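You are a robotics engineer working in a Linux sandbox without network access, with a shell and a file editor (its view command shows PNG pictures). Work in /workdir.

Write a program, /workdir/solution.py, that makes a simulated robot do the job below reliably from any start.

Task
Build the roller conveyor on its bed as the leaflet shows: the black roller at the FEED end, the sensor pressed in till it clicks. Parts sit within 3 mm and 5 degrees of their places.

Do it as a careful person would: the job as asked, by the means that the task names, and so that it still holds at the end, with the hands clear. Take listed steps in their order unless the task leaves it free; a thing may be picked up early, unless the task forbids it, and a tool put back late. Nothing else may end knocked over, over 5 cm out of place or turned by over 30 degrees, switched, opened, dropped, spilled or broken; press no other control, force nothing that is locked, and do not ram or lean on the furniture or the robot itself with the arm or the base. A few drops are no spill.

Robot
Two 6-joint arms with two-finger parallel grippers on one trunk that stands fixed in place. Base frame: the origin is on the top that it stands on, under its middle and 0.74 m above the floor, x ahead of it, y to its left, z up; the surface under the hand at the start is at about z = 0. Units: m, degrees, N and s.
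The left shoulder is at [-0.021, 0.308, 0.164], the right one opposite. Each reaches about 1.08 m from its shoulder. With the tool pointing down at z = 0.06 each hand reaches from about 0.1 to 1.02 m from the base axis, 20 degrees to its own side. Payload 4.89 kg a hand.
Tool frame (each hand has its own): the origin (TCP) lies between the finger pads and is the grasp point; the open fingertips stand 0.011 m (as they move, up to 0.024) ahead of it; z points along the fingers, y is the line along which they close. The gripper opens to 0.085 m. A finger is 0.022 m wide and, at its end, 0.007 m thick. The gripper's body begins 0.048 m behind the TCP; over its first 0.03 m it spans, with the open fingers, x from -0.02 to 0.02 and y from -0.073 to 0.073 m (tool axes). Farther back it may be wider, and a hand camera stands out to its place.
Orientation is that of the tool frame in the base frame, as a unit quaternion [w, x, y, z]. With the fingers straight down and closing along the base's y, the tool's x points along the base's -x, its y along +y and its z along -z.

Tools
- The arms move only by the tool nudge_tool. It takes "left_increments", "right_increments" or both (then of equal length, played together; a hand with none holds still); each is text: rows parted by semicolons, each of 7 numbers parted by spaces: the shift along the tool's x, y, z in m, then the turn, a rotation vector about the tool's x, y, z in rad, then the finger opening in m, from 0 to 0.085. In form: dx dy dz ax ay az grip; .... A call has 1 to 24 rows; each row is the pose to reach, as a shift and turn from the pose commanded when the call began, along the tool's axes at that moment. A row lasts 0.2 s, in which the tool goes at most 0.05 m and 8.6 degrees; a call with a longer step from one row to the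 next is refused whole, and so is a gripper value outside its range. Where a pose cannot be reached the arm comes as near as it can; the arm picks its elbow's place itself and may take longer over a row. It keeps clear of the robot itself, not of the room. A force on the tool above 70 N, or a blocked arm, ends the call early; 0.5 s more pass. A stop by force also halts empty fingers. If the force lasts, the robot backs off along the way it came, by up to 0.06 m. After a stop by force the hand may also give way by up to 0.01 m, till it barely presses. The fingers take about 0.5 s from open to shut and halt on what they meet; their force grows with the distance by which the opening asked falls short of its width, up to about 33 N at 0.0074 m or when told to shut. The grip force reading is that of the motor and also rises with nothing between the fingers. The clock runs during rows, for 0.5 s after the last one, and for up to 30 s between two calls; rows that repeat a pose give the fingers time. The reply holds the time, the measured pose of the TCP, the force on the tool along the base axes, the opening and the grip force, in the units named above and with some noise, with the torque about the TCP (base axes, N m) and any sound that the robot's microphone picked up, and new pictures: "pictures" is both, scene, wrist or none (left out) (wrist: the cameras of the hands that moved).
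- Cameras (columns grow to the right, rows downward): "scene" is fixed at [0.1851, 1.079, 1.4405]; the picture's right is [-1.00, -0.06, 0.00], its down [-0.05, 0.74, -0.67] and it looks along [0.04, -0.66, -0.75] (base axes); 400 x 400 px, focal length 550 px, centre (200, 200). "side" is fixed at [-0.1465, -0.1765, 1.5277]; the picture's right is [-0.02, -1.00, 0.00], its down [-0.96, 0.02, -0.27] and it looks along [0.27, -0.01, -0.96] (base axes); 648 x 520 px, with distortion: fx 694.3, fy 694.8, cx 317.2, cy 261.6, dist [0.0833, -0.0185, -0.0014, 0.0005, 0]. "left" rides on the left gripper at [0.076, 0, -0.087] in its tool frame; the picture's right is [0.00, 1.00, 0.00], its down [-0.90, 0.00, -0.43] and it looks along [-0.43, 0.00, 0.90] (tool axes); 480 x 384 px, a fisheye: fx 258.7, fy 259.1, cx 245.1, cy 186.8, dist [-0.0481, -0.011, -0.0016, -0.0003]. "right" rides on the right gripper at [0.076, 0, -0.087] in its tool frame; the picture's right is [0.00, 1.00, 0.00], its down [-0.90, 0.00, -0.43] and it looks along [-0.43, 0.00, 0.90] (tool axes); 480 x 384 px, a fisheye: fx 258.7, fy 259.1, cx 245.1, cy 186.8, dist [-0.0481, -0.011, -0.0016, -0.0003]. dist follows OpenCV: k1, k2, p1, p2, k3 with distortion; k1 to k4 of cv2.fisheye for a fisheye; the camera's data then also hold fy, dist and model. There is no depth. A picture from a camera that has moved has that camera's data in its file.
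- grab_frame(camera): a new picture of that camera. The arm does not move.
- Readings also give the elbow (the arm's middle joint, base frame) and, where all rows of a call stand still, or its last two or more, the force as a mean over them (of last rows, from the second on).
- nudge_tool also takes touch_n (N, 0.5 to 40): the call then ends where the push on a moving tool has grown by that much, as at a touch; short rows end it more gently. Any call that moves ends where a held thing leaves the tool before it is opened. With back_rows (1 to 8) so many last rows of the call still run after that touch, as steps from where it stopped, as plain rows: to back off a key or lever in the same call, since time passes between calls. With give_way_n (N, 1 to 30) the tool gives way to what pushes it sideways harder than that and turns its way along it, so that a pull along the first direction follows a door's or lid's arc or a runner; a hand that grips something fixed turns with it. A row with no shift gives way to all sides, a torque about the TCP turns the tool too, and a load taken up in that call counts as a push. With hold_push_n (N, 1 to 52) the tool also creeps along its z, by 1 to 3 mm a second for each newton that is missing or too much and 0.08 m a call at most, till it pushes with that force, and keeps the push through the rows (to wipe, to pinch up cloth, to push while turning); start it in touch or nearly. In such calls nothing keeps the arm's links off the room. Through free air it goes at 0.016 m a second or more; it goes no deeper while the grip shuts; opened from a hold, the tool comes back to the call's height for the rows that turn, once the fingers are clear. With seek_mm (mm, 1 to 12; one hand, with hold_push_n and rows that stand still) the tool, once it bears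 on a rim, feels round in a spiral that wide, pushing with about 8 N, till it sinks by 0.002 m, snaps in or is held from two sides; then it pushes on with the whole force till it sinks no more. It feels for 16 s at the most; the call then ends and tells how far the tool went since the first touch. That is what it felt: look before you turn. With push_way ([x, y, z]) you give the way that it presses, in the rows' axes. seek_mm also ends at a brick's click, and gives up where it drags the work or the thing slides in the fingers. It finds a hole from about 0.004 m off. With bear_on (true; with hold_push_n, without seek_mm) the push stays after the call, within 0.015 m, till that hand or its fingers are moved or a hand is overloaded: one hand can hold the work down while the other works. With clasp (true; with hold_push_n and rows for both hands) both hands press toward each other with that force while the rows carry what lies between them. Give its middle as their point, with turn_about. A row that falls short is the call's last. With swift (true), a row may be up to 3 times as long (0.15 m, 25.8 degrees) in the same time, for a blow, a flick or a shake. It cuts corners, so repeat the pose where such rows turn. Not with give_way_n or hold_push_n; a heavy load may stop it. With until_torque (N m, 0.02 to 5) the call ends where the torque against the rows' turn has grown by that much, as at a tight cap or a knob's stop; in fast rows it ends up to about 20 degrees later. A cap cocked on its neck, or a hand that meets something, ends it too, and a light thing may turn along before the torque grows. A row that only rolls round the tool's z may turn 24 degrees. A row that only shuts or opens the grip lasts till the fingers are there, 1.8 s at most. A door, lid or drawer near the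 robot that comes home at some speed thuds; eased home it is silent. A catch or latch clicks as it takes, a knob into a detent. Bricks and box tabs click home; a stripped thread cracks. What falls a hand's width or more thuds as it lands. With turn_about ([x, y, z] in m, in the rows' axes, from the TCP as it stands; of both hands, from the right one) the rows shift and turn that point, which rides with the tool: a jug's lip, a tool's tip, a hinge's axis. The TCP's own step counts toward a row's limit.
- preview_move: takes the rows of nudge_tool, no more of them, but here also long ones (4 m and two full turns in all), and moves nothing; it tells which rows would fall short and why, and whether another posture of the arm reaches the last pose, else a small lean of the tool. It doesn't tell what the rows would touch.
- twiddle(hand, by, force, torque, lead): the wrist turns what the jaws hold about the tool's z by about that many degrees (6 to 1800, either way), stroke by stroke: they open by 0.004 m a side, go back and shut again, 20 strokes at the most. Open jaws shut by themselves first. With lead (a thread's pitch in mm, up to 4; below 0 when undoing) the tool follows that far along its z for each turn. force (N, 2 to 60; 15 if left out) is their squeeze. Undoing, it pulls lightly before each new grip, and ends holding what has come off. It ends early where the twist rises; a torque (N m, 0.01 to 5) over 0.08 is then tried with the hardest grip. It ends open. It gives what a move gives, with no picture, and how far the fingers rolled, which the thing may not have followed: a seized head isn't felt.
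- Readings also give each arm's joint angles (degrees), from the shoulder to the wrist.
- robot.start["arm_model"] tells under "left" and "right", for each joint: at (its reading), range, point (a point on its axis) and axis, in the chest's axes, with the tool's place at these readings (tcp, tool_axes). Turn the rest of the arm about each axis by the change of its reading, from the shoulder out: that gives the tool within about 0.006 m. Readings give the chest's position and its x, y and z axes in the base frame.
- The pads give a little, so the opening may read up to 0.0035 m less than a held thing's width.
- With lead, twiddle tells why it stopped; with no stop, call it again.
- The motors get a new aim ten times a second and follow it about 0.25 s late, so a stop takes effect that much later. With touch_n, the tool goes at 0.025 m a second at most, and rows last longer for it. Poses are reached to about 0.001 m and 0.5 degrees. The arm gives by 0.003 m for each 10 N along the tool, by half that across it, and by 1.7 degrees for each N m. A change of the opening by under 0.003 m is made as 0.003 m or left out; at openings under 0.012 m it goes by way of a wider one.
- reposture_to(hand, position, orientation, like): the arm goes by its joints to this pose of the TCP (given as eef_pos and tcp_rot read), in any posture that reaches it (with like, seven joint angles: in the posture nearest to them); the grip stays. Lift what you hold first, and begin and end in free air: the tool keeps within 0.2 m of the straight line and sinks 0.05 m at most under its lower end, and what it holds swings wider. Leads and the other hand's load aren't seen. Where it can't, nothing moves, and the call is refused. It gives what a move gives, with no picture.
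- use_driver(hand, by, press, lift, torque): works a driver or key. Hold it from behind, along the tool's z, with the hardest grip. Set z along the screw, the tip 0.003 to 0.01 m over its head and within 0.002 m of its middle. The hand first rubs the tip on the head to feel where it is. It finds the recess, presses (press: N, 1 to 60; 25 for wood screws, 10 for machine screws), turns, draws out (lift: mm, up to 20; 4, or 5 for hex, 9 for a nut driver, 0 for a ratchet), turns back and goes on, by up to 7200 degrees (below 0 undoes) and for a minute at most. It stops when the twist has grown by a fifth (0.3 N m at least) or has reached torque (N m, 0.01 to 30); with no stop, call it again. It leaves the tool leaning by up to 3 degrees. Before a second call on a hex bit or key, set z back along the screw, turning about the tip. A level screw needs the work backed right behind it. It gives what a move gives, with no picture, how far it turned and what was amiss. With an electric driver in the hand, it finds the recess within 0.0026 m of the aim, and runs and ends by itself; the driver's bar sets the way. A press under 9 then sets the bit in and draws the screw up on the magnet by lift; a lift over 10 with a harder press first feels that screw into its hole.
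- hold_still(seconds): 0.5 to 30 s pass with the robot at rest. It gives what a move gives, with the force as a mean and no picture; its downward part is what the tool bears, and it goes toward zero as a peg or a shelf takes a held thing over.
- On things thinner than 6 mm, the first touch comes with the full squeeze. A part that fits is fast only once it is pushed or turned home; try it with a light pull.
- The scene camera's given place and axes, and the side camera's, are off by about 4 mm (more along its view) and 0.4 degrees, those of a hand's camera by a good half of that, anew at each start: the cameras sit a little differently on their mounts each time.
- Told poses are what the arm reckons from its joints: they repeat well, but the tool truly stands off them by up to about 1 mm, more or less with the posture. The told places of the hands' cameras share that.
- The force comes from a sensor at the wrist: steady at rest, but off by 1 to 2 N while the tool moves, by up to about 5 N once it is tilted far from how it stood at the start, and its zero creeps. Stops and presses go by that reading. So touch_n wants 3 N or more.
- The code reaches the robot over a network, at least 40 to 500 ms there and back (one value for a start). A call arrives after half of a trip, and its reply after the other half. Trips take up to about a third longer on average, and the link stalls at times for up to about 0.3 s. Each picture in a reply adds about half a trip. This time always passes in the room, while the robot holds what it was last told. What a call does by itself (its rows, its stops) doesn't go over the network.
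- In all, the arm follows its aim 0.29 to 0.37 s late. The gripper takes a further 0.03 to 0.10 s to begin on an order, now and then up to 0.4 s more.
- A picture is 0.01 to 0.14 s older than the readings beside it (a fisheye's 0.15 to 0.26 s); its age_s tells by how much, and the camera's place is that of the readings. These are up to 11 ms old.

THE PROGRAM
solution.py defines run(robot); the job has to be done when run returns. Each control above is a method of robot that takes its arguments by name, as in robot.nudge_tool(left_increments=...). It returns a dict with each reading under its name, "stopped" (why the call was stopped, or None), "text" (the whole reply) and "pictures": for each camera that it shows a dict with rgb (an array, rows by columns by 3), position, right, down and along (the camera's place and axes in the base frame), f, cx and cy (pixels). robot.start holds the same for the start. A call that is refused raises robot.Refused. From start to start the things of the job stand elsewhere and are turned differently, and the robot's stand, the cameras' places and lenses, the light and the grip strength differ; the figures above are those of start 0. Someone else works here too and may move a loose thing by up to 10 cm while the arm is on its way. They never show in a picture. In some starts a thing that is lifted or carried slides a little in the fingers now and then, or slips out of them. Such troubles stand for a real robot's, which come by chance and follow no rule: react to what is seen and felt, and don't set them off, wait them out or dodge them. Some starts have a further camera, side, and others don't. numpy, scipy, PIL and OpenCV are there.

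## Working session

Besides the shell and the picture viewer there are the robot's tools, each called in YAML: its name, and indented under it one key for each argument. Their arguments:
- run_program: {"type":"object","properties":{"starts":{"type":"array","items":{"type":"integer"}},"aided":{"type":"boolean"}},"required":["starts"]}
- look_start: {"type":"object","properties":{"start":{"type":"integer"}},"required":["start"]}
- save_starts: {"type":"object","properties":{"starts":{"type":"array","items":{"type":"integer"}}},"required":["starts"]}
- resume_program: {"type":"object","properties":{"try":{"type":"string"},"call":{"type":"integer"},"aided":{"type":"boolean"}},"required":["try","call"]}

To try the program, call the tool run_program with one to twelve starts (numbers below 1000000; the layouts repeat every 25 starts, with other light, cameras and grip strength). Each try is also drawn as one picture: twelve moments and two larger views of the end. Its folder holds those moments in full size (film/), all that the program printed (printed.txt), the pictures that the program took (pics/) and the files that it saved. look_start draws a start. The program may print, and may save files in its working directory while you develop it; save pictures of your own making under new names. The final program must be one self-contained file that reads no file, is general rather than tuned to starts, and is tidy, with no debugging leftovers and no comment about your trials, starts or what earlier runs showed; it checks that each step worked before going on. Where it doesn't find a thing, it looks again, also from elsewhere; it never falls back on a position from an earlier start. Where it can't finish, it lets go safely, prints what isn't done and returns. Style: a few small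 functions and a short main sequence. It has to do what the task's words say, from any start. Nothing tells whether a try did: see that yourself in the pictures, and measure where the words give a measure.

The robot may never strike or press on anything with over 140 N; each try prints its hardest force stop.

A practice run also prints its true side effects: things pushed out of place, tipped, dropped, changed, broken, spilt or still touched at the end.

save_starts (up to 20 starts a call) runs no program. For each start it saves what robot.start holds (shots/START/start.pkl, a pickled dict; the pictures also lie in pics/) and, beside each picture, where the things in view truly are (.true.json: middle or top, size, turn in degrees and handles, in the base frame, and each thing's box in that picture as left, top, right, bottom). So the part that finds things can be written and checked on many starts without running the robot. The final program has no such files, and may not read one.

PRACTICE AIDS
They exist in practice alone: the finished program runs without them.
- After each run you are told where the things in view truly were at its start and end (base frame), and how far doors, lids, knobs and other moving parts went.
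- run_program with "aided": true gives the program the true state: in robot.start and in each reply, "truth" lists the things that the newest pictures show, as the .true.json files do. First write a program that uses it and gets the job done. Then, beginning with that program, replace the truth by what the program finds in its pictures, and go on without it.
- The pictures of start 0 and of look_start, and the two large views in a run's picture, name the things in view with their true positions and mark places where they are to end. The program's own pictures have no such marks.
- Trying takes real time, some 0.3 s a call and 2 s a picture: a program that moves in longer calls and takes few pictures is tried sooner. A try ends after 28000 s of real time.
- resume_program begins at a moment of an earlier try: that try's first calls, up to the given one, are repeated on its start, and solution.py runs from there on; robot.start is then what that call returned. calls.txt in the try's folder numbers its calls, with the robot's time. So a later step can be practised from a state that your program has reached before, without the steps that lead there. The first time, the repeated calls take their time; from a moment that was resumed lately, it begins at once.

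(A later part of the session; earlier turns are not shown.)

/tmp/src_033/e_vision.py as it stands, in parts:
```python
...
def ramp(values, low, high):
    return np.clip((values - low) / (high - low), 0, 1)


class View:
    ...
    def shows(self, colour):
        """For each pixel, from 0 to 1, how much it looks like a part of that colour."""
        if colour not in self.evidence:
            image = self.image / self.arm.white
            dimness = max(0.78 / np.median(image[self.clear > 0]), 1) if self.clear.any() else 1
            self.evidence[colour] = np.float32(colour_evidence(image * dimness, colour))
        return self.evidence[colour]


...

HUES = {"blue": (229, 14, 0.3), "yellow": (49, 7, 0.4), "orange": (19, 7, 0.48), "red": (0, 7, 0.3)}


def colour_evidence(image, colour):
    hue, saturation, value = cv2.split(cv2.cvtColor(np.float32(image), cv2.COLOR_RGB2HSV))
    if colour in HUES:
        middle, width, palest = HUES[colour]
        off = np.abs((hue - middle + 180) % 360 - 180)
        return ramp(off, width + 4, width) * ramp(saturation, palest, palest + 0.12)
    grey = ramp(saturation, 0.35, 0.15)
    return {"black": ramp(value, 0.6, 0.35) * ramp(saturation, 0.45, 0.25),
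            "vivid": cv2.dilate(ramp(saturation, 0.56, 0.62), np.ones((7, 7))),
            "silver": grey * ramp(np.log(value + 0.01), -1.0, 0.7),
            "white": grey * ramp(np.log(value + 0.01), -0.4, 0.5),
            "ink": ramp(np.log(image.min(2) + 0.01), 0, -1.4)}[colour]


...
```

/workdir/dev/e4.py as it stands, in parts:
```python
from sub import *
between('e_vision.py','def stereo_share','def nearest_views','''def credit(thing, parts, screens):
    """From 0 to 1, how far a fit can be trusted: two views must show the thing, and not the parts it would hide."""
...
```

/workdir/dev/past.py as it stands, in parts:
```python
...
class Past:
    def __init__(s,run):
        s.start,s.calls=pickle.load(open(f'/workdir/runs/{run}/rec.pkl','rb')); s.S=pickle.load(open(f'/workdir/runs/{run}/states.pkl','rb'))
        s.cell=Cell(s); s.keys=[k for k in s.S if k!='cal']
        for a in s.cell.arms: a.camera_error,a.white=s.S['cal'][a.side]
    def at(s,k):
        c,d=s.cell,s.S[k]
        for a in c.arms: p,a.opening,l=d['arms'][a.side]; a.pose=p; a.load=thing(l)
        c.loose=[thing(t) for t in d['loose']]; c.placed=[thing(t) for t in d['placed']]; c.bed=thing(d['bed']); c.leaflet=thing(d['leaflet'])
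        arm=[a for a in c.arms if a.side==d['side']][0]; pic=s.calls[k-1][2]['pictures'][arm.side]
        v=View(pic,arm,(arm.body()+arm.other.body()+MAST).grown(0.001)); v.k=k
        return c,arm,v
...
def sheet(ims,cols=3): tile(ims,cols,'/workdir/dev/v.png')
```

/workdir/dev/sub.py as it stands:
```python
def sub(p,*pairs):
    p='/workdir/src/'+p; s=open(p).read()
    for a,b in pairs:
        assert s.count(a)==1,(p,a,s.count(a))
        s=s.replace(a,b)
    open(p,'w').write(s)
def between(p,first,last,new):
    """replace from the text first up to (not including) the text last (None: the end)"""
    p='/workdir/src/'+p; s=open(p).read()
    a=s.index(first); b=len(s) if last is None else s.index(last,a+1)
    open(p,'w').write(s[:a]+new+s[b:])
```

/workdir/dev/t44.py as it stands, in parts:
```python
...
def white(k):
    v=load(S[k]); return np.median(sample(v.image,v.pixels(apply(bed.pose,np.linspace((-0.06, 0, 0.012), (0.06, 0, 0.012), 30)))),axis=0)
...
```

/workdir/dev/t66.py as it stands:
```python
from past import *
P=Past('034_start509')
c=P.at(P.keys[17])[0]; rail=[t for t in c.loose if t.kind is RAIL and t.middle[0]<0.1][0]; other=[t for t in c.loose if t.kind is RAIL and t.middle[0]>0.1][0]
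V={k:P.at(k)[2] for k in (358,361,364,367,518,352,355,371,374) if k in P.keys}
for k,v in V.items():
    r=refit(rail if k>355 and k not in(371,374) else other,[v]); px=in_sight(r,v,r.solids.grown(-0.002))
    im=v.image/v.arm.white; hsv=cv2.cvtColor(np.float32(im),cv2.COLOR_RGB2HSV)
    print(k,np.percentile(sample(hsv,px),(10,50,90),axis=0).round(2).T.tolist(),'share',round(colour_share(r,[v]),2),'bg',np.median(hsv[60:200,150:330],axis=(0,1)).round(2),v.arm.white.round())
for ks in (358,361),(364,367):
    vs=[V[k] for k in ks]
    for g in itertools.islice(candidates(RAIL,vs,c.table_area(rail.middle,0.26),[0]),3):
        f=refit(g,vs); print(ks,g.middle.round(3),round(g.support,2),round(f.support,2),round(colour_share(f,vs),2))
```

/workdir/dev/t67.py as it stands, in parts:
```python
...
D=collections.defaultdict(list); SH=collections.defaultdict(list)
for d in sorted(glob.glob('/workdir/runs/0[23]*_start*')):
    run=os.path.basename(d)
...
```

```bash
cd /workdir/dev; export OMP_NUM_THREADS=1; python - <<'EOF'
from sub import *
sub('e_vision.py',('''            image = self.image / self.arm.white
            dimness = max(0.78 / np.median(image[self.clear > 0]), 1) if self.clear.any() else 1
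            self.evidence[colour] = np.float32(colour_evidence(image * dimness, colour))
''','''            image = np.minimum(self.image / self.arm.white, 255 / self.arm.white.max())
            dimness = max(0.78 / np.median(image[self.clear > 0]), 1) if self.clear.any() else 1
            glare = ramp(self.image.max(2), 205, 235)
            self.evidence[colour] = np.float32(colour_evidence(image * dimness, glare, colour))
'''),
('''HUES = {"blue": (229, 14, 0.3), "yellow": (49, 7, 0.4), "orange": (19, 7, 0.48), "red": (0, 7, 0.3)}


def colour_evidence(image, colour):
''','''# A colour's hue, the range round that and its least saturation: as a rule, and in glare.
HUES = {"blue": ((229, 14, 0.3), (224, 19, 0.2)), "yellow": ((49, 7, 0.4), (53, 11, 0.15)),
        "orange": ((19, 7, 0.48), (23, 11, 0.46)), "red": ((0, 7, 0.3), (0, 7, 0.2))}


def colour_evidence(image, glare, colour):
'''),
('''        middle, width, palest = HUES[colour]
''','''        middle, width, palest = (usual + glare * (glaring - usual) for usual, glaring in zip(*HUES[colour]))
'''))
EOF
python t66.py | sed 's/\[\[.*\]\] share/share/'; cat > t68.py <<'EOF'
from past import *
import glob,os,e_vision
NEW=dict(HUES); OLD={k:(v[0],v[0]) for k,v in NEW.items()}; ims=[]
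for d in sorted(glob.glob('/workdir/runs/0[23]*_start*')):
    run=os.path.basename(d)
    if not os.path.exists(d+'/states.pkl') or int(run[:3]) not in (28,29,33,34): continue
    P=Past(run); best=[]
    for k in P.keys[::2]:
        v=P.at(k)[2]; e={}
        for tag,H in ('o',OLD),('n',NEW):
            HUES.update(H); v.evidence.clear(); e[tag]={c:v.shows(c) for c in HUES}
        for c in HUES: best.append((float(((e['n'][c]-e['o'][c])*v.clear>0.5).sum()),c,k))
    n,c,k=max(best); v=P.at(k)[2]; print(run,[a.white.round() for a in P.cell.arms],n,c,k)
    HUES.update(OLD); o=v.shows(c); v.evidence.clear(); HUES.update(NEW); im=np.uint8(v.image); im[(v.shows(c)-o>0.5)&(np.indices(o.shape).sum(0)%2==0)]=(255,0,255)
    ims.append((n,cv2.putText(im[::-1,::-1].copy(),f'{run} {c}',(4,16),0,0.6,(0,255,0),2)))
sheet([im for n,im in sorted(ims,key=lambda e:-e[0])[:9]])
EOF
python t68.py
```

```text
358 share 0.62 bg [41.55  0.06  0.8 ] [234. 232. 222.]
361 share 0.93 bg [40.46  0.05  0.85] [234. 232. 222.]
364 share 0.66 bg [42.84  0.06  0.88] [234. 232. 222.]
367 share 0.95 bg [40.49  0.05  0.84] [234. 232. 222.]
518 share 0.93 bg [50.02  0.06  0.59] [234. 232. 222.]
352 share 0.98 bg [39.15  0.11  0.77] [234. 232. 222.]
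355 share 0.98 bg [39.13  0.11  0.66] [234. 232. 222.]
371 share 0.95 bg [35.71  0.09  0.38] [234. 232. 222.]
374 share 0.98 bg [39.93  0.11  0.66] [234. 232. 222.]
(358, 361) [-0.002 -0.219  0.006] 0.79 0.66 0.79
(358, 361) [-0.003 -0.219  0.008] 0.77 0.74 0.97
(358, 361) [ 0.246 -0.45   0.006] 0.12 0.19 0.19
(364, 367) [-0.003 -0.219  0.008] 0.77 0.82 0.97
(364, 367) [-0.002 -0.219  0.006] 0.77 0.75 0.8
(364, 367) [ 0.187 -0.481  0.006] 0.48 0.23 0.59
028_start204 [array([174., 174., 174.], dtype=float32), array([191., 193., 196.], dtype=float32)] 634.0 yellow 401
028_start205 [array([145., 149., 149.], dtype=float32), array([174., 177., 179.], dtype=float32)] 91.0 yellow 305
028_start211 [array([166., 171., 171.], dtype=float32), array([176., 180., 179.], dtype=float32)] 117.0 yellow 450
028_start212 [array([198., 213., 217.], dtype=float32), array([198., 219., 226.], dtype=float32)] 5772.0 yellow 333
028_start218 [array([152., 155., 162.], dtype=float32), array([143., 150., 151.], dtype=float32)] 76.0 yellow 403
028_start219 [array([136., 137., 132.], dtype=float32), array([157., 158., 155.], dtype=float32)] 1019.0 blue 404
028_start220 [array([224., 235., 233.], dtype=float32), array([186., 192., 195.], dtype=float32)] 4953.0 yellow 394
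029_start308 [array([100., 100.,  98.], dtype=float32), array([122., 122., 121.], dtype=float32)] 0.0 yellow 498
029_start312 [array([123., 127., 126.], dtype=float32), array([118., 127., 132.], dtype=float32)] 3.0 red 412
029_start314 [array([107., 108., 106.], dtype=float32), array([158., 156., 152.], dtype=float32)] 40.0 yellow 58
029_start315 [array([148., 150., 146.], dtype=float32), array([175., 181., 177.], dtype=float32)] 1121.0 yellow 458
029_start322 [array([130., 129., 128.], dtype=float32), array([134., 137., 136.], dtype=float32)] 1.0 yellow 366
029_start323 [array([113., 112., 108.], dtype=float32), array([155., 153., 147.], dtype=float32)] 13.0 yellow 331
033_start400 [array([130., 131., 125.], dtype=float32), array([160., 167., 164.], dtype=float32)] 43.0 yellow 335
033_start401 [array([148., 154., 148.], dtype=float32), array([179., 173., 160.], dtype=float32)] 25.0 yellow 376
033_start402 [array([138., 136., 135.], dtype=float32), array([144., 150., 152.], dtype=float32)] 113.0 red 100
033_start403 [array([140., 151., 156.], dtype=float32), array([171., 166., 166.], dtype=float32)] 3.0 yellow 433
033_start406 [array([141., 143., 144.], dtype=float32), array([164., 167., 167.], dtype=float32)] 23.0 yellow 449
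033_start407 [array([149., 170., 180.], dtype=float32), array([173., 179., 180.], dtype=float32)] 1272.0 yellow 389
033_start424 [array([155., 155., 152.], dtype=float32), array([138., 147., 148.], dtype=float32)] 69.0 yellow 455
034_start504 [array([176., 172., 169.], dtype=float32), array([167., 166., 164.], dtype=float32)] 561.0 yellow 168
034_start509 [array([209., 198., 182.], dtype=float32), array([234., 232., 222.], dtype=float32)] 3554.0 yellow 387
034_start510 [array([178., 178., 175.], dtype=float32), array([165., 171., 172.], dtype=float32)] 764.0 yellow 375
034_start513 [array([133., 125., 115.], dtype=float32), array([164., 155., 148.], dtype=float32)] 97.0 yellow 296
034_start516 [array([144., 142., 139.], dtype=float32), array([164., 161., 160.], dtype=float32)] 10.0 yellow 380
034_start517 [array([134., 135., 133.], dtype=float32), array([151., 149., 145.], dtype=float32)] 15.0 orange 408
034_start521 [array([188., 194., 192.], dtype=float32), array([203., 211., 210.], dtype=float32)] 2589.0 yellow 520
```

View /workdir/dev/v.png

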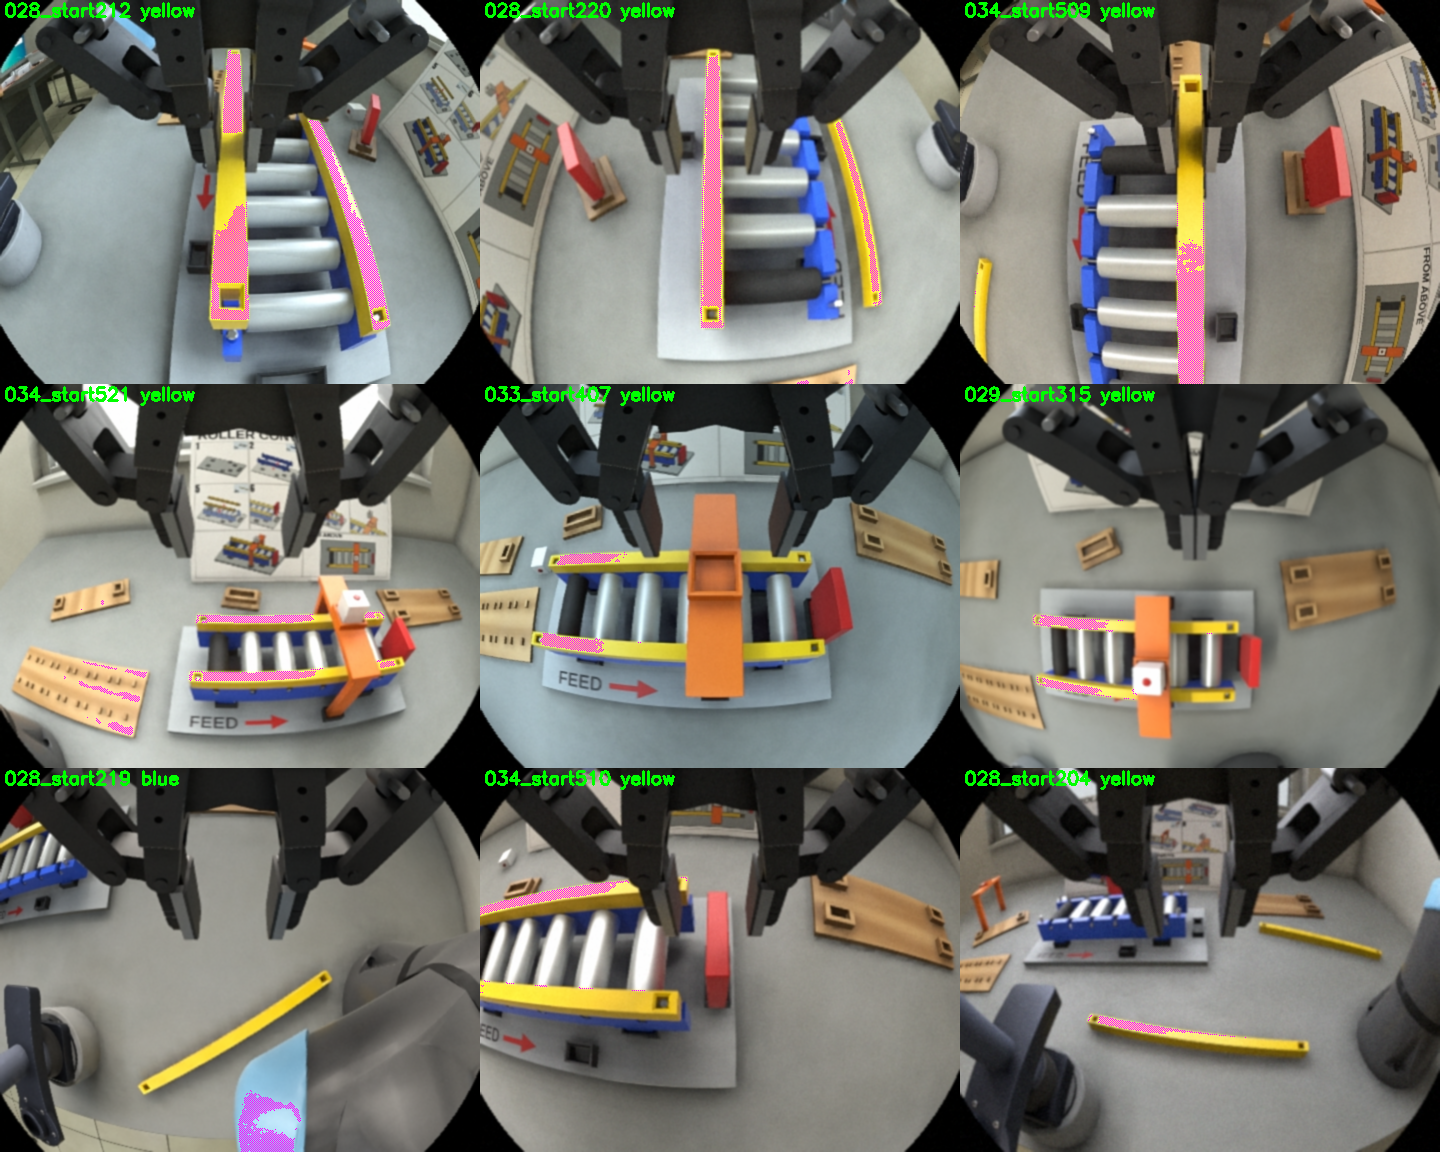

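```bash
cd /workdir; ls; ls src dev | head -120; wc -l src/*.py; cat solution.py | head -40
```

```text
dev
pics
runs
shots
solution.py
src
start0
dev:
__pycache__
base.py
brief.py
build.py
calR13.npy
calls.py
ch.py
chaos.json
chaos.py
data.py
e1.py
e2.py
e3.py
e4.py
hues.pkl
looks.py
looks_new.pkl
looks_old.pkl
m1.png
m2.png
m2.py
m3.png
m3.py
m4.py
m5.py
m6.py
m7.py
m8.py
m_bed.py
meas.py
mkresume.py
mkroll.py
mkstates.py
mock.py
mont.py
past.py
pics.py
prev.py
rec.py
replay.py
resume.json
resume.py
rewrap.py
roll.pkl
shots.py
show_survey.py
sub.py
t1.py
t10.py
t11.py
t12.py
t13.py
t14.py
t15.py
t16.py
t17.py
t18.py
t19.py
t2.py
t20.py
t21.py
t22.py
t23.py
t24.py
t25.py
t26.py
t27.py
t28.py
t29.py
t3.py
t30.py
t31.py
t32.py
t33.py
t34.py
t35.py
t36.py
t4.py
t40.py
t41.py
t42.py
t43.py
t44.py
t45.py
t46.py
t47.py
t48.py
t49.py
t5.py
t50.py
t51.py
t52.py
t53.py
t54.py
t55.py
t56.py
t57.py
t58.py
t6.py
t60.py
t61.py
t62.py
t63.py
t64.py
t65.py
t66.py
t67.py
t68.py
t7.py
t8.py
t9.py
truth.py
v.png
v2.png
view.py
wrapper.py

src:
__pycache__
   211 src/a_geometry.py
   199 src/b_parts.py
   141 src/c_arm.py
   230 src/d_motion.py
   350 src/e_vision.py
   191 src/f_cell.py
   186 src/g_plan.py
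   126 src/h_find.py
   261 src/i_hands.py
   168 src/j_job.py
  2063 total
import sys; sys.path[:0]=['/workdir/dev','/workdir/src']
import j_job, rec, chaos
def run(robot):
    r=rec.Recorder(robot)
    chaos.install(r)
    import contextlib,time
    t0=time.process_time()
    try:
        with open('log.txt','w') as f, contextlib.redirect_stdout(f): j_job.run(r)
    finally:
        r.save(); L=open('log.txt').read().split('\n')
        print('MB',__import__('resource').getrusage(0).ru_maxrss//1024,'cpu',round(time.process_time()-t0),'setbacks',sum('Setback' in l for l in L),[l.strip() for l in L if 'GIVEN UP' in l],L[-2][-150:])
```

```bash
cd /workdir; cat src/a_geometry.py src/b_parts.py
```

```text
"""Builds the roller conveyor on its bed, in the leaflet's order.

The hand cameras find and measure every part with its 3-D model. Each part is picked, measured
again in the fingers, lowered into its seat under a force guard, released and checked.
Lengths are in metres unless a table says millimetres; poses are 4 x 4 matrices.
"""
import bisect
import functools
import itertools
from dataclasses import dataclass, field

import cv2
import numpy as np
from scipy.spatial.transform import Rotation

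MM = 0.001
UP = np.array([0.0, 0.0, 1.0])


class Setback(Exception):
    """A step did not work out; the part in hand is looked for and tried again."""


def log(*args):  # dev
    print(*[round(float(a), 4) if isinstance(a, (float, np.floating)) else a for a in args], flush=True)  # dev


def show(pose_a, pose_b):  # dev
    return np.round(offset(pose_a, pose_b) * [1000, 1000, 1000, 57.3, 57.3, 57.3], 1).tolist()  # dev


# ---------------------------------------------------------------- geometry

def shift(x=0.0, y=0.0, z=0.0):
    pose = np.eye(4)
    pose[:3, 3] = x, y, z
    return pose


def twist(vector):
    """The pose for a shift and a rotation vector."""
    pose = shift(*vector[:3])
    pose[:3, :3] = Rotation.from_rotvec(vector[3:]).as_matrix()
    return pose


def turn(axis, degrees):
    return twist(np.radians(degrees) * np.eye(6)["xyz".index(axis) + 3])


def inverse(pose):
    back = np.eye(4)
    back[:3, :3] = pose[:3, :3].T
    back[:3, 3] = -pose[:3, :3].T @ pose[:3, 3]
    return back


def offset(start, goal):
    """Shift and rotation vector from one pose to another, in the first one's axes."""
    step = inverse(start) @ goal
    return np.r_[step[:3, 3], Rotation.from_matrix(step[:3, :3]).as_rotvec()]


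def apply(pose, points):
    return np.asarray(points) @ pose[:3, :3].T + pose[:3, 3]


def unit(vectors):
    return vectors / (np.linalg.norm(vectors, axis=-1, keepdims=True) + 1e-12)


def lean(pose):
    """Degrees between a tool's fingers and straight down."""
    return np.degrees(np.arccos(np.clip(-pose[2, 2], -1, 1)))


def heading_of(pose):
    """Degrees from the base's x axis to the pose's, seen from above."""
    return np.degrees(np.arctan2(pose[1, 0], pose[0, 0]))


def pose_error(start, goal):
    """Distance in metres and angle in degrees between two poses."""
    step = offset(start, goal)
    return np.linalg.norm(step[:3]), np.degrees(np.linalg.norm(step[3:]))


class Solids:
    """A set of boxes, each with a pose, half sizes and a rounding radius added all round."""

    def __init__(self, poses=(), halves=(), radii=()):
        self.poses = np.reshape(poses, (-1, 4, 4))
        self.halves = np.reshape(halves, (-1, 3))
        self.radii = np.reshape(radii, -1)

    def __add__(self, other):
        return Solids(np.concatenate([self.poses, other.poses]),
                      np.concatenate([self.halves, other.halves]),
                      np.concatenate([self.radii, other.radii]))

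    def __iter__(self):
        return zip(self.poses, self.halves, self.radii)

    def at(self, pose):
        return Solids(pose @ self.poses, self.halves, self.radii)

    def grown(self, margin):
        return Solids(self.poses, self.halves, self.radii + margin)

    def distance(self, points):
        """Signed distance from each point to the nearest solid."""
        nearest = np.full(np.shape(points)[:-1], 1.0)
        for solid in self:
            nearest = np.minimum(nearest, box_distance(points, *solid))
        return nearest

    def gap(self, clouds, room, enough=0.04):
        """For each cloud of spheres with radii room, its gap to the solids, as far as it is under enough."""
        low, high = clouds.min(1) - room.max() - enough, clouds.max(1) + room.max() + enough
        extent = np.einsum("nij,nj->ni", np.abs(self.poses[:, :3, :3]), self.halves) + self.radii[:, None]
        middles = self.poses[:, :3, 3]
        close = np.all(((middles + extent)[:, None] > low) & ((middles - extent)[:, None] < high), axis=2)
        gaps = np.full(len(clouds), enough)
        for solid, rows in zip(self, close):
            if rows.any():
                gaps[rows] = np.minimum(gaps[rows], (box_distance(clouds[rows], *solid) - room).min(1))
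        return gaps

    def above(self, height):
        """The solids whose middles are higher than that."""
        keep = self.poses[:, 2, 3] > height
        return Solids(self.poses[keep], self.halves[keep], self.radii[keep])

    def hides(self, eye, points):
        """Whether a solid stands between the eye and each point."""
        hidden = np.zeros(len(points), bool)
        rays, middles = unit(points - eye), self.poses[:, :3, 3] - eye
        bounds = np.linalg.norm(self.halves, axis=1) + self.radii * 1.8
        aimed = np.sum(middles ** 2, axis=1)[:, None] - np.maximum(middles @ rays.T, 0) ** 2 < bounds[:, None] ** 2
        for (pose, half, radius), rows in zip(self, aimed):
            if rows.any():
                start, way = (points[rows] - pose[:3, 3]) @ pose[:3, :3], (eye - points[rows]) @ pose[:3, :3] + 1e-12
                hidden[rows] |= (passes_rod(start, way, half[0], radius - 0.3 * MM) if radius > half[1:].max()
                                 else passes_box(start, way, half + radius - 0.15 * MM))
        return hidden

    def skin(self, spacing):
        """Points on the faces of the boxes, and the rounding radius of each."""
        points, radii = [], []
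        for pose, half, radius in self:
            ticks = [np.linspace(-h, h, int(np.ceil(2 * h / spacing)) + 1) for h in half]
            lattice = np.stack(np.meshgrid(*ticks), -1).reshape(-1, 3)
            lattice = lattice[np.any(np.abs(lattice) > half - 1e-9, axis=1)]
            points.append(apply(pose, lattice))
            radii.append(np.full(len(lattice), radius))
        return np.concatenate(points), np.concatenate(radii)

    def shell(self, spacing):
        """Points on the outside of the solids."""
        points = []
        for pose, half, radius in self:
            box = Solids([pose], [half + [radius / 2, radius, radius] if radius > 0 else half + radius], [0])
            local = apply(inverse(pose), box.skin(spacing)[0])
            if radius > 0:
                local[:, 1:] *= radius / np.maximum(np.hypot(*local[:, 1:].T), radius)[:, None]
            points.append(apply(pose, local))
        return np.concatenate(points)


def box_distance(points, pose, half, radius):
    x, y, z = (np.abs(points @ pose[:3, k] - pose[:3, 3] @ pose[:3, k]) - half[k] for k in range(3))
    outside = np.sqrt(np.maximum(x, 0) ** 2 + np.maximum(y, 0) ** 2 + np.maximum(z, 0) ** 2)
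    return outside + np.minimum(np.maximum(np.maximum(x, y), z), 0) - radius


def passes_box(start, way, half):
    """Whether the segments from start along way cut a box round the origin."""
    one, two = ((-half - start) / way).T, ((half - start) / way).T
    return functools.reduce(np.maximum, np.minimum(one, two), 0) < functools.reduce(np.minimum, np.maximum(one, two), 1)


def passes_rod(start, way, half_length, radius):
    """Whether the segments from start along way cut a rod that lies on the x axis."""
    square = np.sum(way[:, 1:] ** 2, axis=1)
    middle = -np.sum(start[:, 1:] * way[:, 1:], axis=1) / square
    miss = np.sum((start[:, 1:] + middle[:, None] * way[:, 1:]) ** 2, axis=1)
    half_chord = np.sqrt(np.maximum(radius ** 2 - miss, 0) / square)
    ends = (np.array([[-1], [1]]) * (half_length + radius / 2) - start[:, 0]) / way[:, 0]
    enter = np.maximum(np.maximum(middle - half_chord, ends.min(0)), 0)
    return enter < np.minimum(np.minimum(middle + half_chord, ends.max(0)), 1)


def blocks(*spans):
    """Boxes from (x0, x1, y0, y1, z0, z1) in millimetres."""
    spans = np.sort(np.reshape(spans, (-1, 3, 2)) * MM, axis=2)
    return Solids([shift(*middle) for middle in spans.mean(2)],
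                  np.diff(spans, axis=2) / 2, np.zeros(len(spans)))


def rod(start, end, radius):
    """A capsule between two points."""
    start, end = np.asarray(start, float), np.asarray(end, float)
    along = unit(end - start)
    across = unit(np.cross(along, np.eye(3)[np.argmin(np.abs(along))]))
    pose = shift(*(start + end) / 2)
    pose[:3, :3] = np.c_[along, across, np.cross(along, across)]
    return Solids([pose], [np.linalg.norm(end - start) / 2, 0, 0], [radius])


def joined(solids):
    return sum(solids, Solids())
from c_arm import *


# ---------------------------------------------------------------- the parts (tables in millimetres)

CELL = 3 * MM
HOLDER_HEIGHT = 18 * MM
GREYS = "silver", "white"


@dataclass(eq=False)
class Kind:
    """A sort of part: its shape, how it can lie, and where it can be pinched."""
    name: str
    colour: str
    solids: Solids
    rests: list         # poses in which it lies on the table, each with the height to look for it at
    twins: list = ()    # turns after which it fits its seat just as well
    pinches: list = ()  # point between the pads, closing axis, width, depths past the point, and cost
    entry: float = 0.0  # how far it slides into its seat
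    marks: Solids = None
    lookalikes: list = ()  # turns about its middle after which it looks much the same from afar

    @property
    def length(self):
        return np.ptp(self.core, axis=0).max()

    @property
    def least_share(self):
        """How much of its surface must show its colour; fixtures and grey parts are told by their edges."""
        return 0.0 if self.marks else 0.25 if self.colour in GREYS else 0.6

    @property
    def least_support(self):
        """How many of its edges must show; the faint steps that count on a shiny part abound elsewhere too."""
        return 0.45 if self.colour == "silver" else 0.35

    def edges(self):
        """Points along the outer edges of its boxes, and the piece of edge that each stands for."""
        solids = self.solids + (self.marks or Solids())
        spacing = np.clip(solids.halves.max() / 30, 1.5 * MM, 6 * MM)
        points, ways = [np.zeros((0, 3))], [np.zeros((0, 3))]
        for (pose, half, radius), axis in itertools.product(solids, range(3)):
            count = int(max(2 * half[axis] / spacing, min(half[axis] / MM, 5)) + 0.5) * (radius == 0)
            along, one, two = np.roll(np.eye(3), -axis, axis=0)
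            line = np.outer((np.arange(count) + 0.5) / max(count, 1) * 2 - 1, along * half * 0.95)
            for a, b in itertools.product((-1, 1), repeat=2):
                edge = line + (a * one + b * two) * half
                filled = sum(solids.distance(apply(pose, edge + (c * one + d * two) * 0.2 * MM)) < 0
                             for c, d in itertools.product((-1, 1), repeat=2))
                points.append(apply(pose, edge[filled == 1]))
                ways.append(np.tile(pose[:3, axis] * 2 * half[axis] / max(count, 1), (len(points[-1]), 1)))
        return np.concatenate(points), np.concatenate(ways)

    def outline(self, eye):
        """Its edges, together with the contours of its round bodies as seen from an eye."""
        lines = [self.edges]
        for pose, half, radius in self.solids:
            if radius:
                points, ways = rod_contour(apply(inverse(pose), eye), half[0] + radius / 2, radius)
                lines.append((apply(pose, points), ways @ pose[:3, :3].T))
        return [np.concatenate(column) for column in zip(*lines)]

    def core(self):
        """Points just under its surface."""
        points = self.solids.grown(-1.5 * MM).shell(np.clip(self.solids.halves.max() / 15, 3 * MM, 8 * MM))
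        return points[self.solids.distance(points) < -MM]

    def section(self, pose, height):
        """A template of its cut at a height: positive on the part, negative in a band round it."""
        points = level_grid(np.linalg.norm(apply(pose, self.core)[:, :2], axis=1).max() + 0.015, height)
        distance = self.solids.at(pose).distance(points)
        inside = np.clip(0.5 - distance / CELL, 0, 1)
        band = (distance > 1.5 * MM) & (distance < 11 * MM)
        return np.float32(inside / inside.sum() - band / band.sum())

    def grasps(self):
        """Each way to hold it: a cost, the tool's pose in the part's axes, the width and the depth."""
        headings = {"x": turn("z", 90), "y": np.eye(4), "z": turn("x", 90)}
        return [(cost + 0.25 * rank, shift(*np.multiply(point, MM)) @ headings[axis] @ turn("y", angle) @ flip
                 @ shift(z=depth * MM - fingertip(width * MM)), width * MM, depth * MM)
                for point, axis, width, depths, cost in self.pinches for rank, depth in enumerate(depths)
                for angle in range(0, 360, 15) for flip in HALF_TURN]

    def templates(self):
        """For each way to lie: the pose, and a template for each of some heights."""
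        return [(pose, {height * MM: self.section(pose, height * MM)}) for pose, height in self.rests]


def level_grid(reach, height):
    """A square of points round the z axis, rows along y and columns along x."""
    size = int(reach / CELL)
    y, x = np.mgrid[-size:size + 1, -size:size + 1] * CELL
    return np.stack([x, y, np.full_like(x, height)], -1)


def rod_contour(eye, half_length, radius):
    """The two sides and the two rims of a cylinder on the x axis, in pieces of 2 mm."""
    facing = np.arctan2(eye[2], eye[1])
    spread = np.arccos(min(radius / np.hypot(*eye[1:]), 1))
    stations = np.arange(MM - half_length, half_length, 2 * MM)
    rim = np.arange(0, 2 * np.pi, 2 * MM / radius)
    angles = np.r_[np.repeat([facing - spread, facing + spread], len(stations)), rim, rim]
    x = np.r_[stations, stations, np.repeat([-half_length, half_length], len(rim))]
    ways = np.c_[0 * x, -np.sin(angles), np.cos(angles)]
    ways[:2 * len(stations)] = 1, 0, 0
    return np.c_[x, radius * np.cos(angles), radius * np.sin(angles)], ways * 2 * MM


def socket(x, y, half_x, half_y, low, high, wall):
    """Four walls round a hole."""
    return blocks(*[span for s in (-1, 1) for span in (
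        (x + s * half_x, x + s * (half_x - wall), y - half_y, y + half_y, low, high),
        (x - half_x + wall, x + half_x - wall, y + s * half_y, y + s * (half_y - wall), low, high))])


def cylinder(half_length, radius):
    """A capsule along x that stands for a cylinder: half of each round end counts toward its length."""
    return Solids([np.eye(4)], [(half_length - radius / 2) * MM, 0, 0], [radius * MM])


def lying(axis, degrees, lift):
    return shift(z=lift * MM) @ turn(axis, degrees)


NOTCHES = (-100, -60, -20, 20, 60, 100)
HALF_TURN = [np.eye(4), turn("z", 180)]
SOCKETS = (joined(socket(x, y, 14, 9, 12, 24, 3) for x in (-90, 90) for y in (-40, 40))
           + joined(socket(40, y, 13, 9, 12, 24, 3) for y in (-68, 68)) + socket(145, 0, 11, 24, 12, 24, 3))
BED = Kind("bed", "black", SOCKETS, [(np.eye(4), 20)], marks=blocks((-160, 160, -85, 85, 0, 12)))

TEETH = list(itertools.pairwise((-131.5, *NOTCHES, 131.5)))
FRAME = Kind(
    "side frame", "blue",
    blocks((-128, 128, -5, 5, 14, 36), (-100, -80, -5, 5, 0, 14), (80, 100, -5, 5, 0, 14),
           *[(a + 3.5, b - 3.5, -5, 5, 36, 47) for a, b in TEETH],
           *[(max(a + 5.5, -128) - 2 * (a < -130), b - 5.5 + 2 * (b > 130), -5, 5, 47, 50) for a, b in TEETH],
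           (-120.5, -115.5, -2.5, 2.5, 50, 62), (115.5, 120.5, -2.5, 2.5, 50, 62)),
    rests=[(shift(z=8 * MM), 42), (lying("x", 90, 5), 8)], twins=HALF_TURN, entry=12 * MM,
    pinches=[((x, 0, 36), "y", 10, (24, 14, 6), abs(x) / 30) for x in (0, -40, 40, -80, 80)]
    + [((x, 0, 32), "z", 36, (3, 1), 0) for x in (-60, 60)])

ROLLER_SHAPE = cylinder(32.8, 12) + cylinder(44.7, 2.5)
BLACK_ROLLER, SILVER_ROLLER = (Kind(
    f"{colour} roller", colour, ROLLER_SHAPE, rests=[(shift(z=15 * MM), 15)], twins=HALF_TURN, entry=13 * MM,
    pinches=[((0, 0, 0), "y", 24, (9, 6, 3, 0), 0), ((0, 0, 7), "x", 65.6, (3,), 3)]
    + [((x, 0, 0), "y", 24, (5, 1), 1) for x in (-14, 14)])
    for colour in ("black", "silver"))

RAIL = Kind(
    "guide rail", "yellow",
    blocks((-112, 112, -6, 6, 0, 16)) + joined(socket(x, 0, 8, 6, 0, 16, 2.75) for x in (-118, 118)),
    rests=[(np.eye(4), 13), (lying("x", 90, 6), 10)], twins=HALF_TURN, entry=12 * MM,
    pinches=[((x, 0, 8), "y", 12, (5, 2, -1), abs(x) / 30) for x in (0, -40, 40, -80, 80)]
    + [((x, 0, 8), "z", 16, (4, 1), abs(x) / 60) for x in (-60, 60, -90, 90)],
    lookalikes=[turn("x", 90)])

END_STOP = Kind(
    "end stop", "red", blocks((-6, 6, -28, 28, 16, 72), (-6, 6, -20, 20, 0, 16)),
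    rests=[(shift(z=8 * MM), 70), (lying("x", 90, 28), 54), (lying("y", 90, 6), 10)],
    twins=HALF_TURN, entry=12 * MM,
    pinches=[((0, 0, 58), "x", 12, (20, 12, 6), 0), ((0, 0, 36), "z", 72, (4, 2), 3)]
    + [((0, 0, z), "y", 56, (4, 2), 2) for z in (48, 58)])

ARCH = Kind(
    "sensor arch", "orange",
    blocks((-9, 9, -73, -63, 0, 100), (-9, 9, 63, 73, 0, 100), (-16, 16, -73, 73, 100, 108))
    + socket(0, 0, 16, 16, 108, 116, 3.5),
    rests=[(shift(z=2 * MM), 107), (lying("y", 90, 14), 18)], twins=HALF_TURN, entry=12 * MM,
    pinches=[((0, 0, 108), "x", 32, (10, 5), 0)] + [((0, y, 104), "x", 32, (9,), 1) for y in (-40, 40)]
    + [((0, y, z), "y", 10, (8, 4), 2) for y in (-68, 68) for z in (60, 72, 82)])

SENSOR = Kind(
    "sensor", "white", blocks((-12, 12, -12, 12, -15, 15)),
    rests=[(lying("y", 90, 12), 21)], twins=[turn("z", angle) for angle in (0, 90, 180, 270)], entry=8 * MM,
    pinches=[((0, 0, z), axis, 24, (8, 4, 0), (z - 2) / 20) for z in (2, 5.5, 8) for axis in "xy"],
    lookalikes=[turn("x", 90), turn("y", 90)])

SHEET = turn("x", 62)
PRINTS = blocks((35, 165, 10, 82, -4, 4), (-150, -50, 28, 72, -4, 4), (-185, -120, 112, 145, -4, 4),
                (-98, -48, 112, 150, -4, 4), (15, 80, 112, 145, -4, 4), (102, 175, 98, 118, -4, 4)).at(SHEET)
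LEAFLET = Kind("leaflet", "ink", blocks((-210, 210, 0, 300, -3, 0)).at(SHEET), [],
               marks=blocks((35, 165, 10, 82, 0, 0.5)).at(SHEET))


def leaflet_templates():
    """The pictures on the lower part of the sheet, and the paper between them."""
    grids = [level_grid(0.24, height * MM) for height in (6, 20, 35, 50, 65, 80, 95, 110, 125, 145)]
    sheet = np.array([np.abs(LEAFLET.solids.distance(points)) < CELL for points in grids])
    ink = sheet & np.array([PRINTS.distance(points) < 0 for points in grids])
    weights = np.float32(ink / ink.sum() - (sheet & ~ink) / (sheet & ~ink).sum())
    return [(np.eye(4), {points[0, 0, 2]: template for points, template in zip(grids, weights)})]


LEAFLET.templates = leaflet_templates()
```

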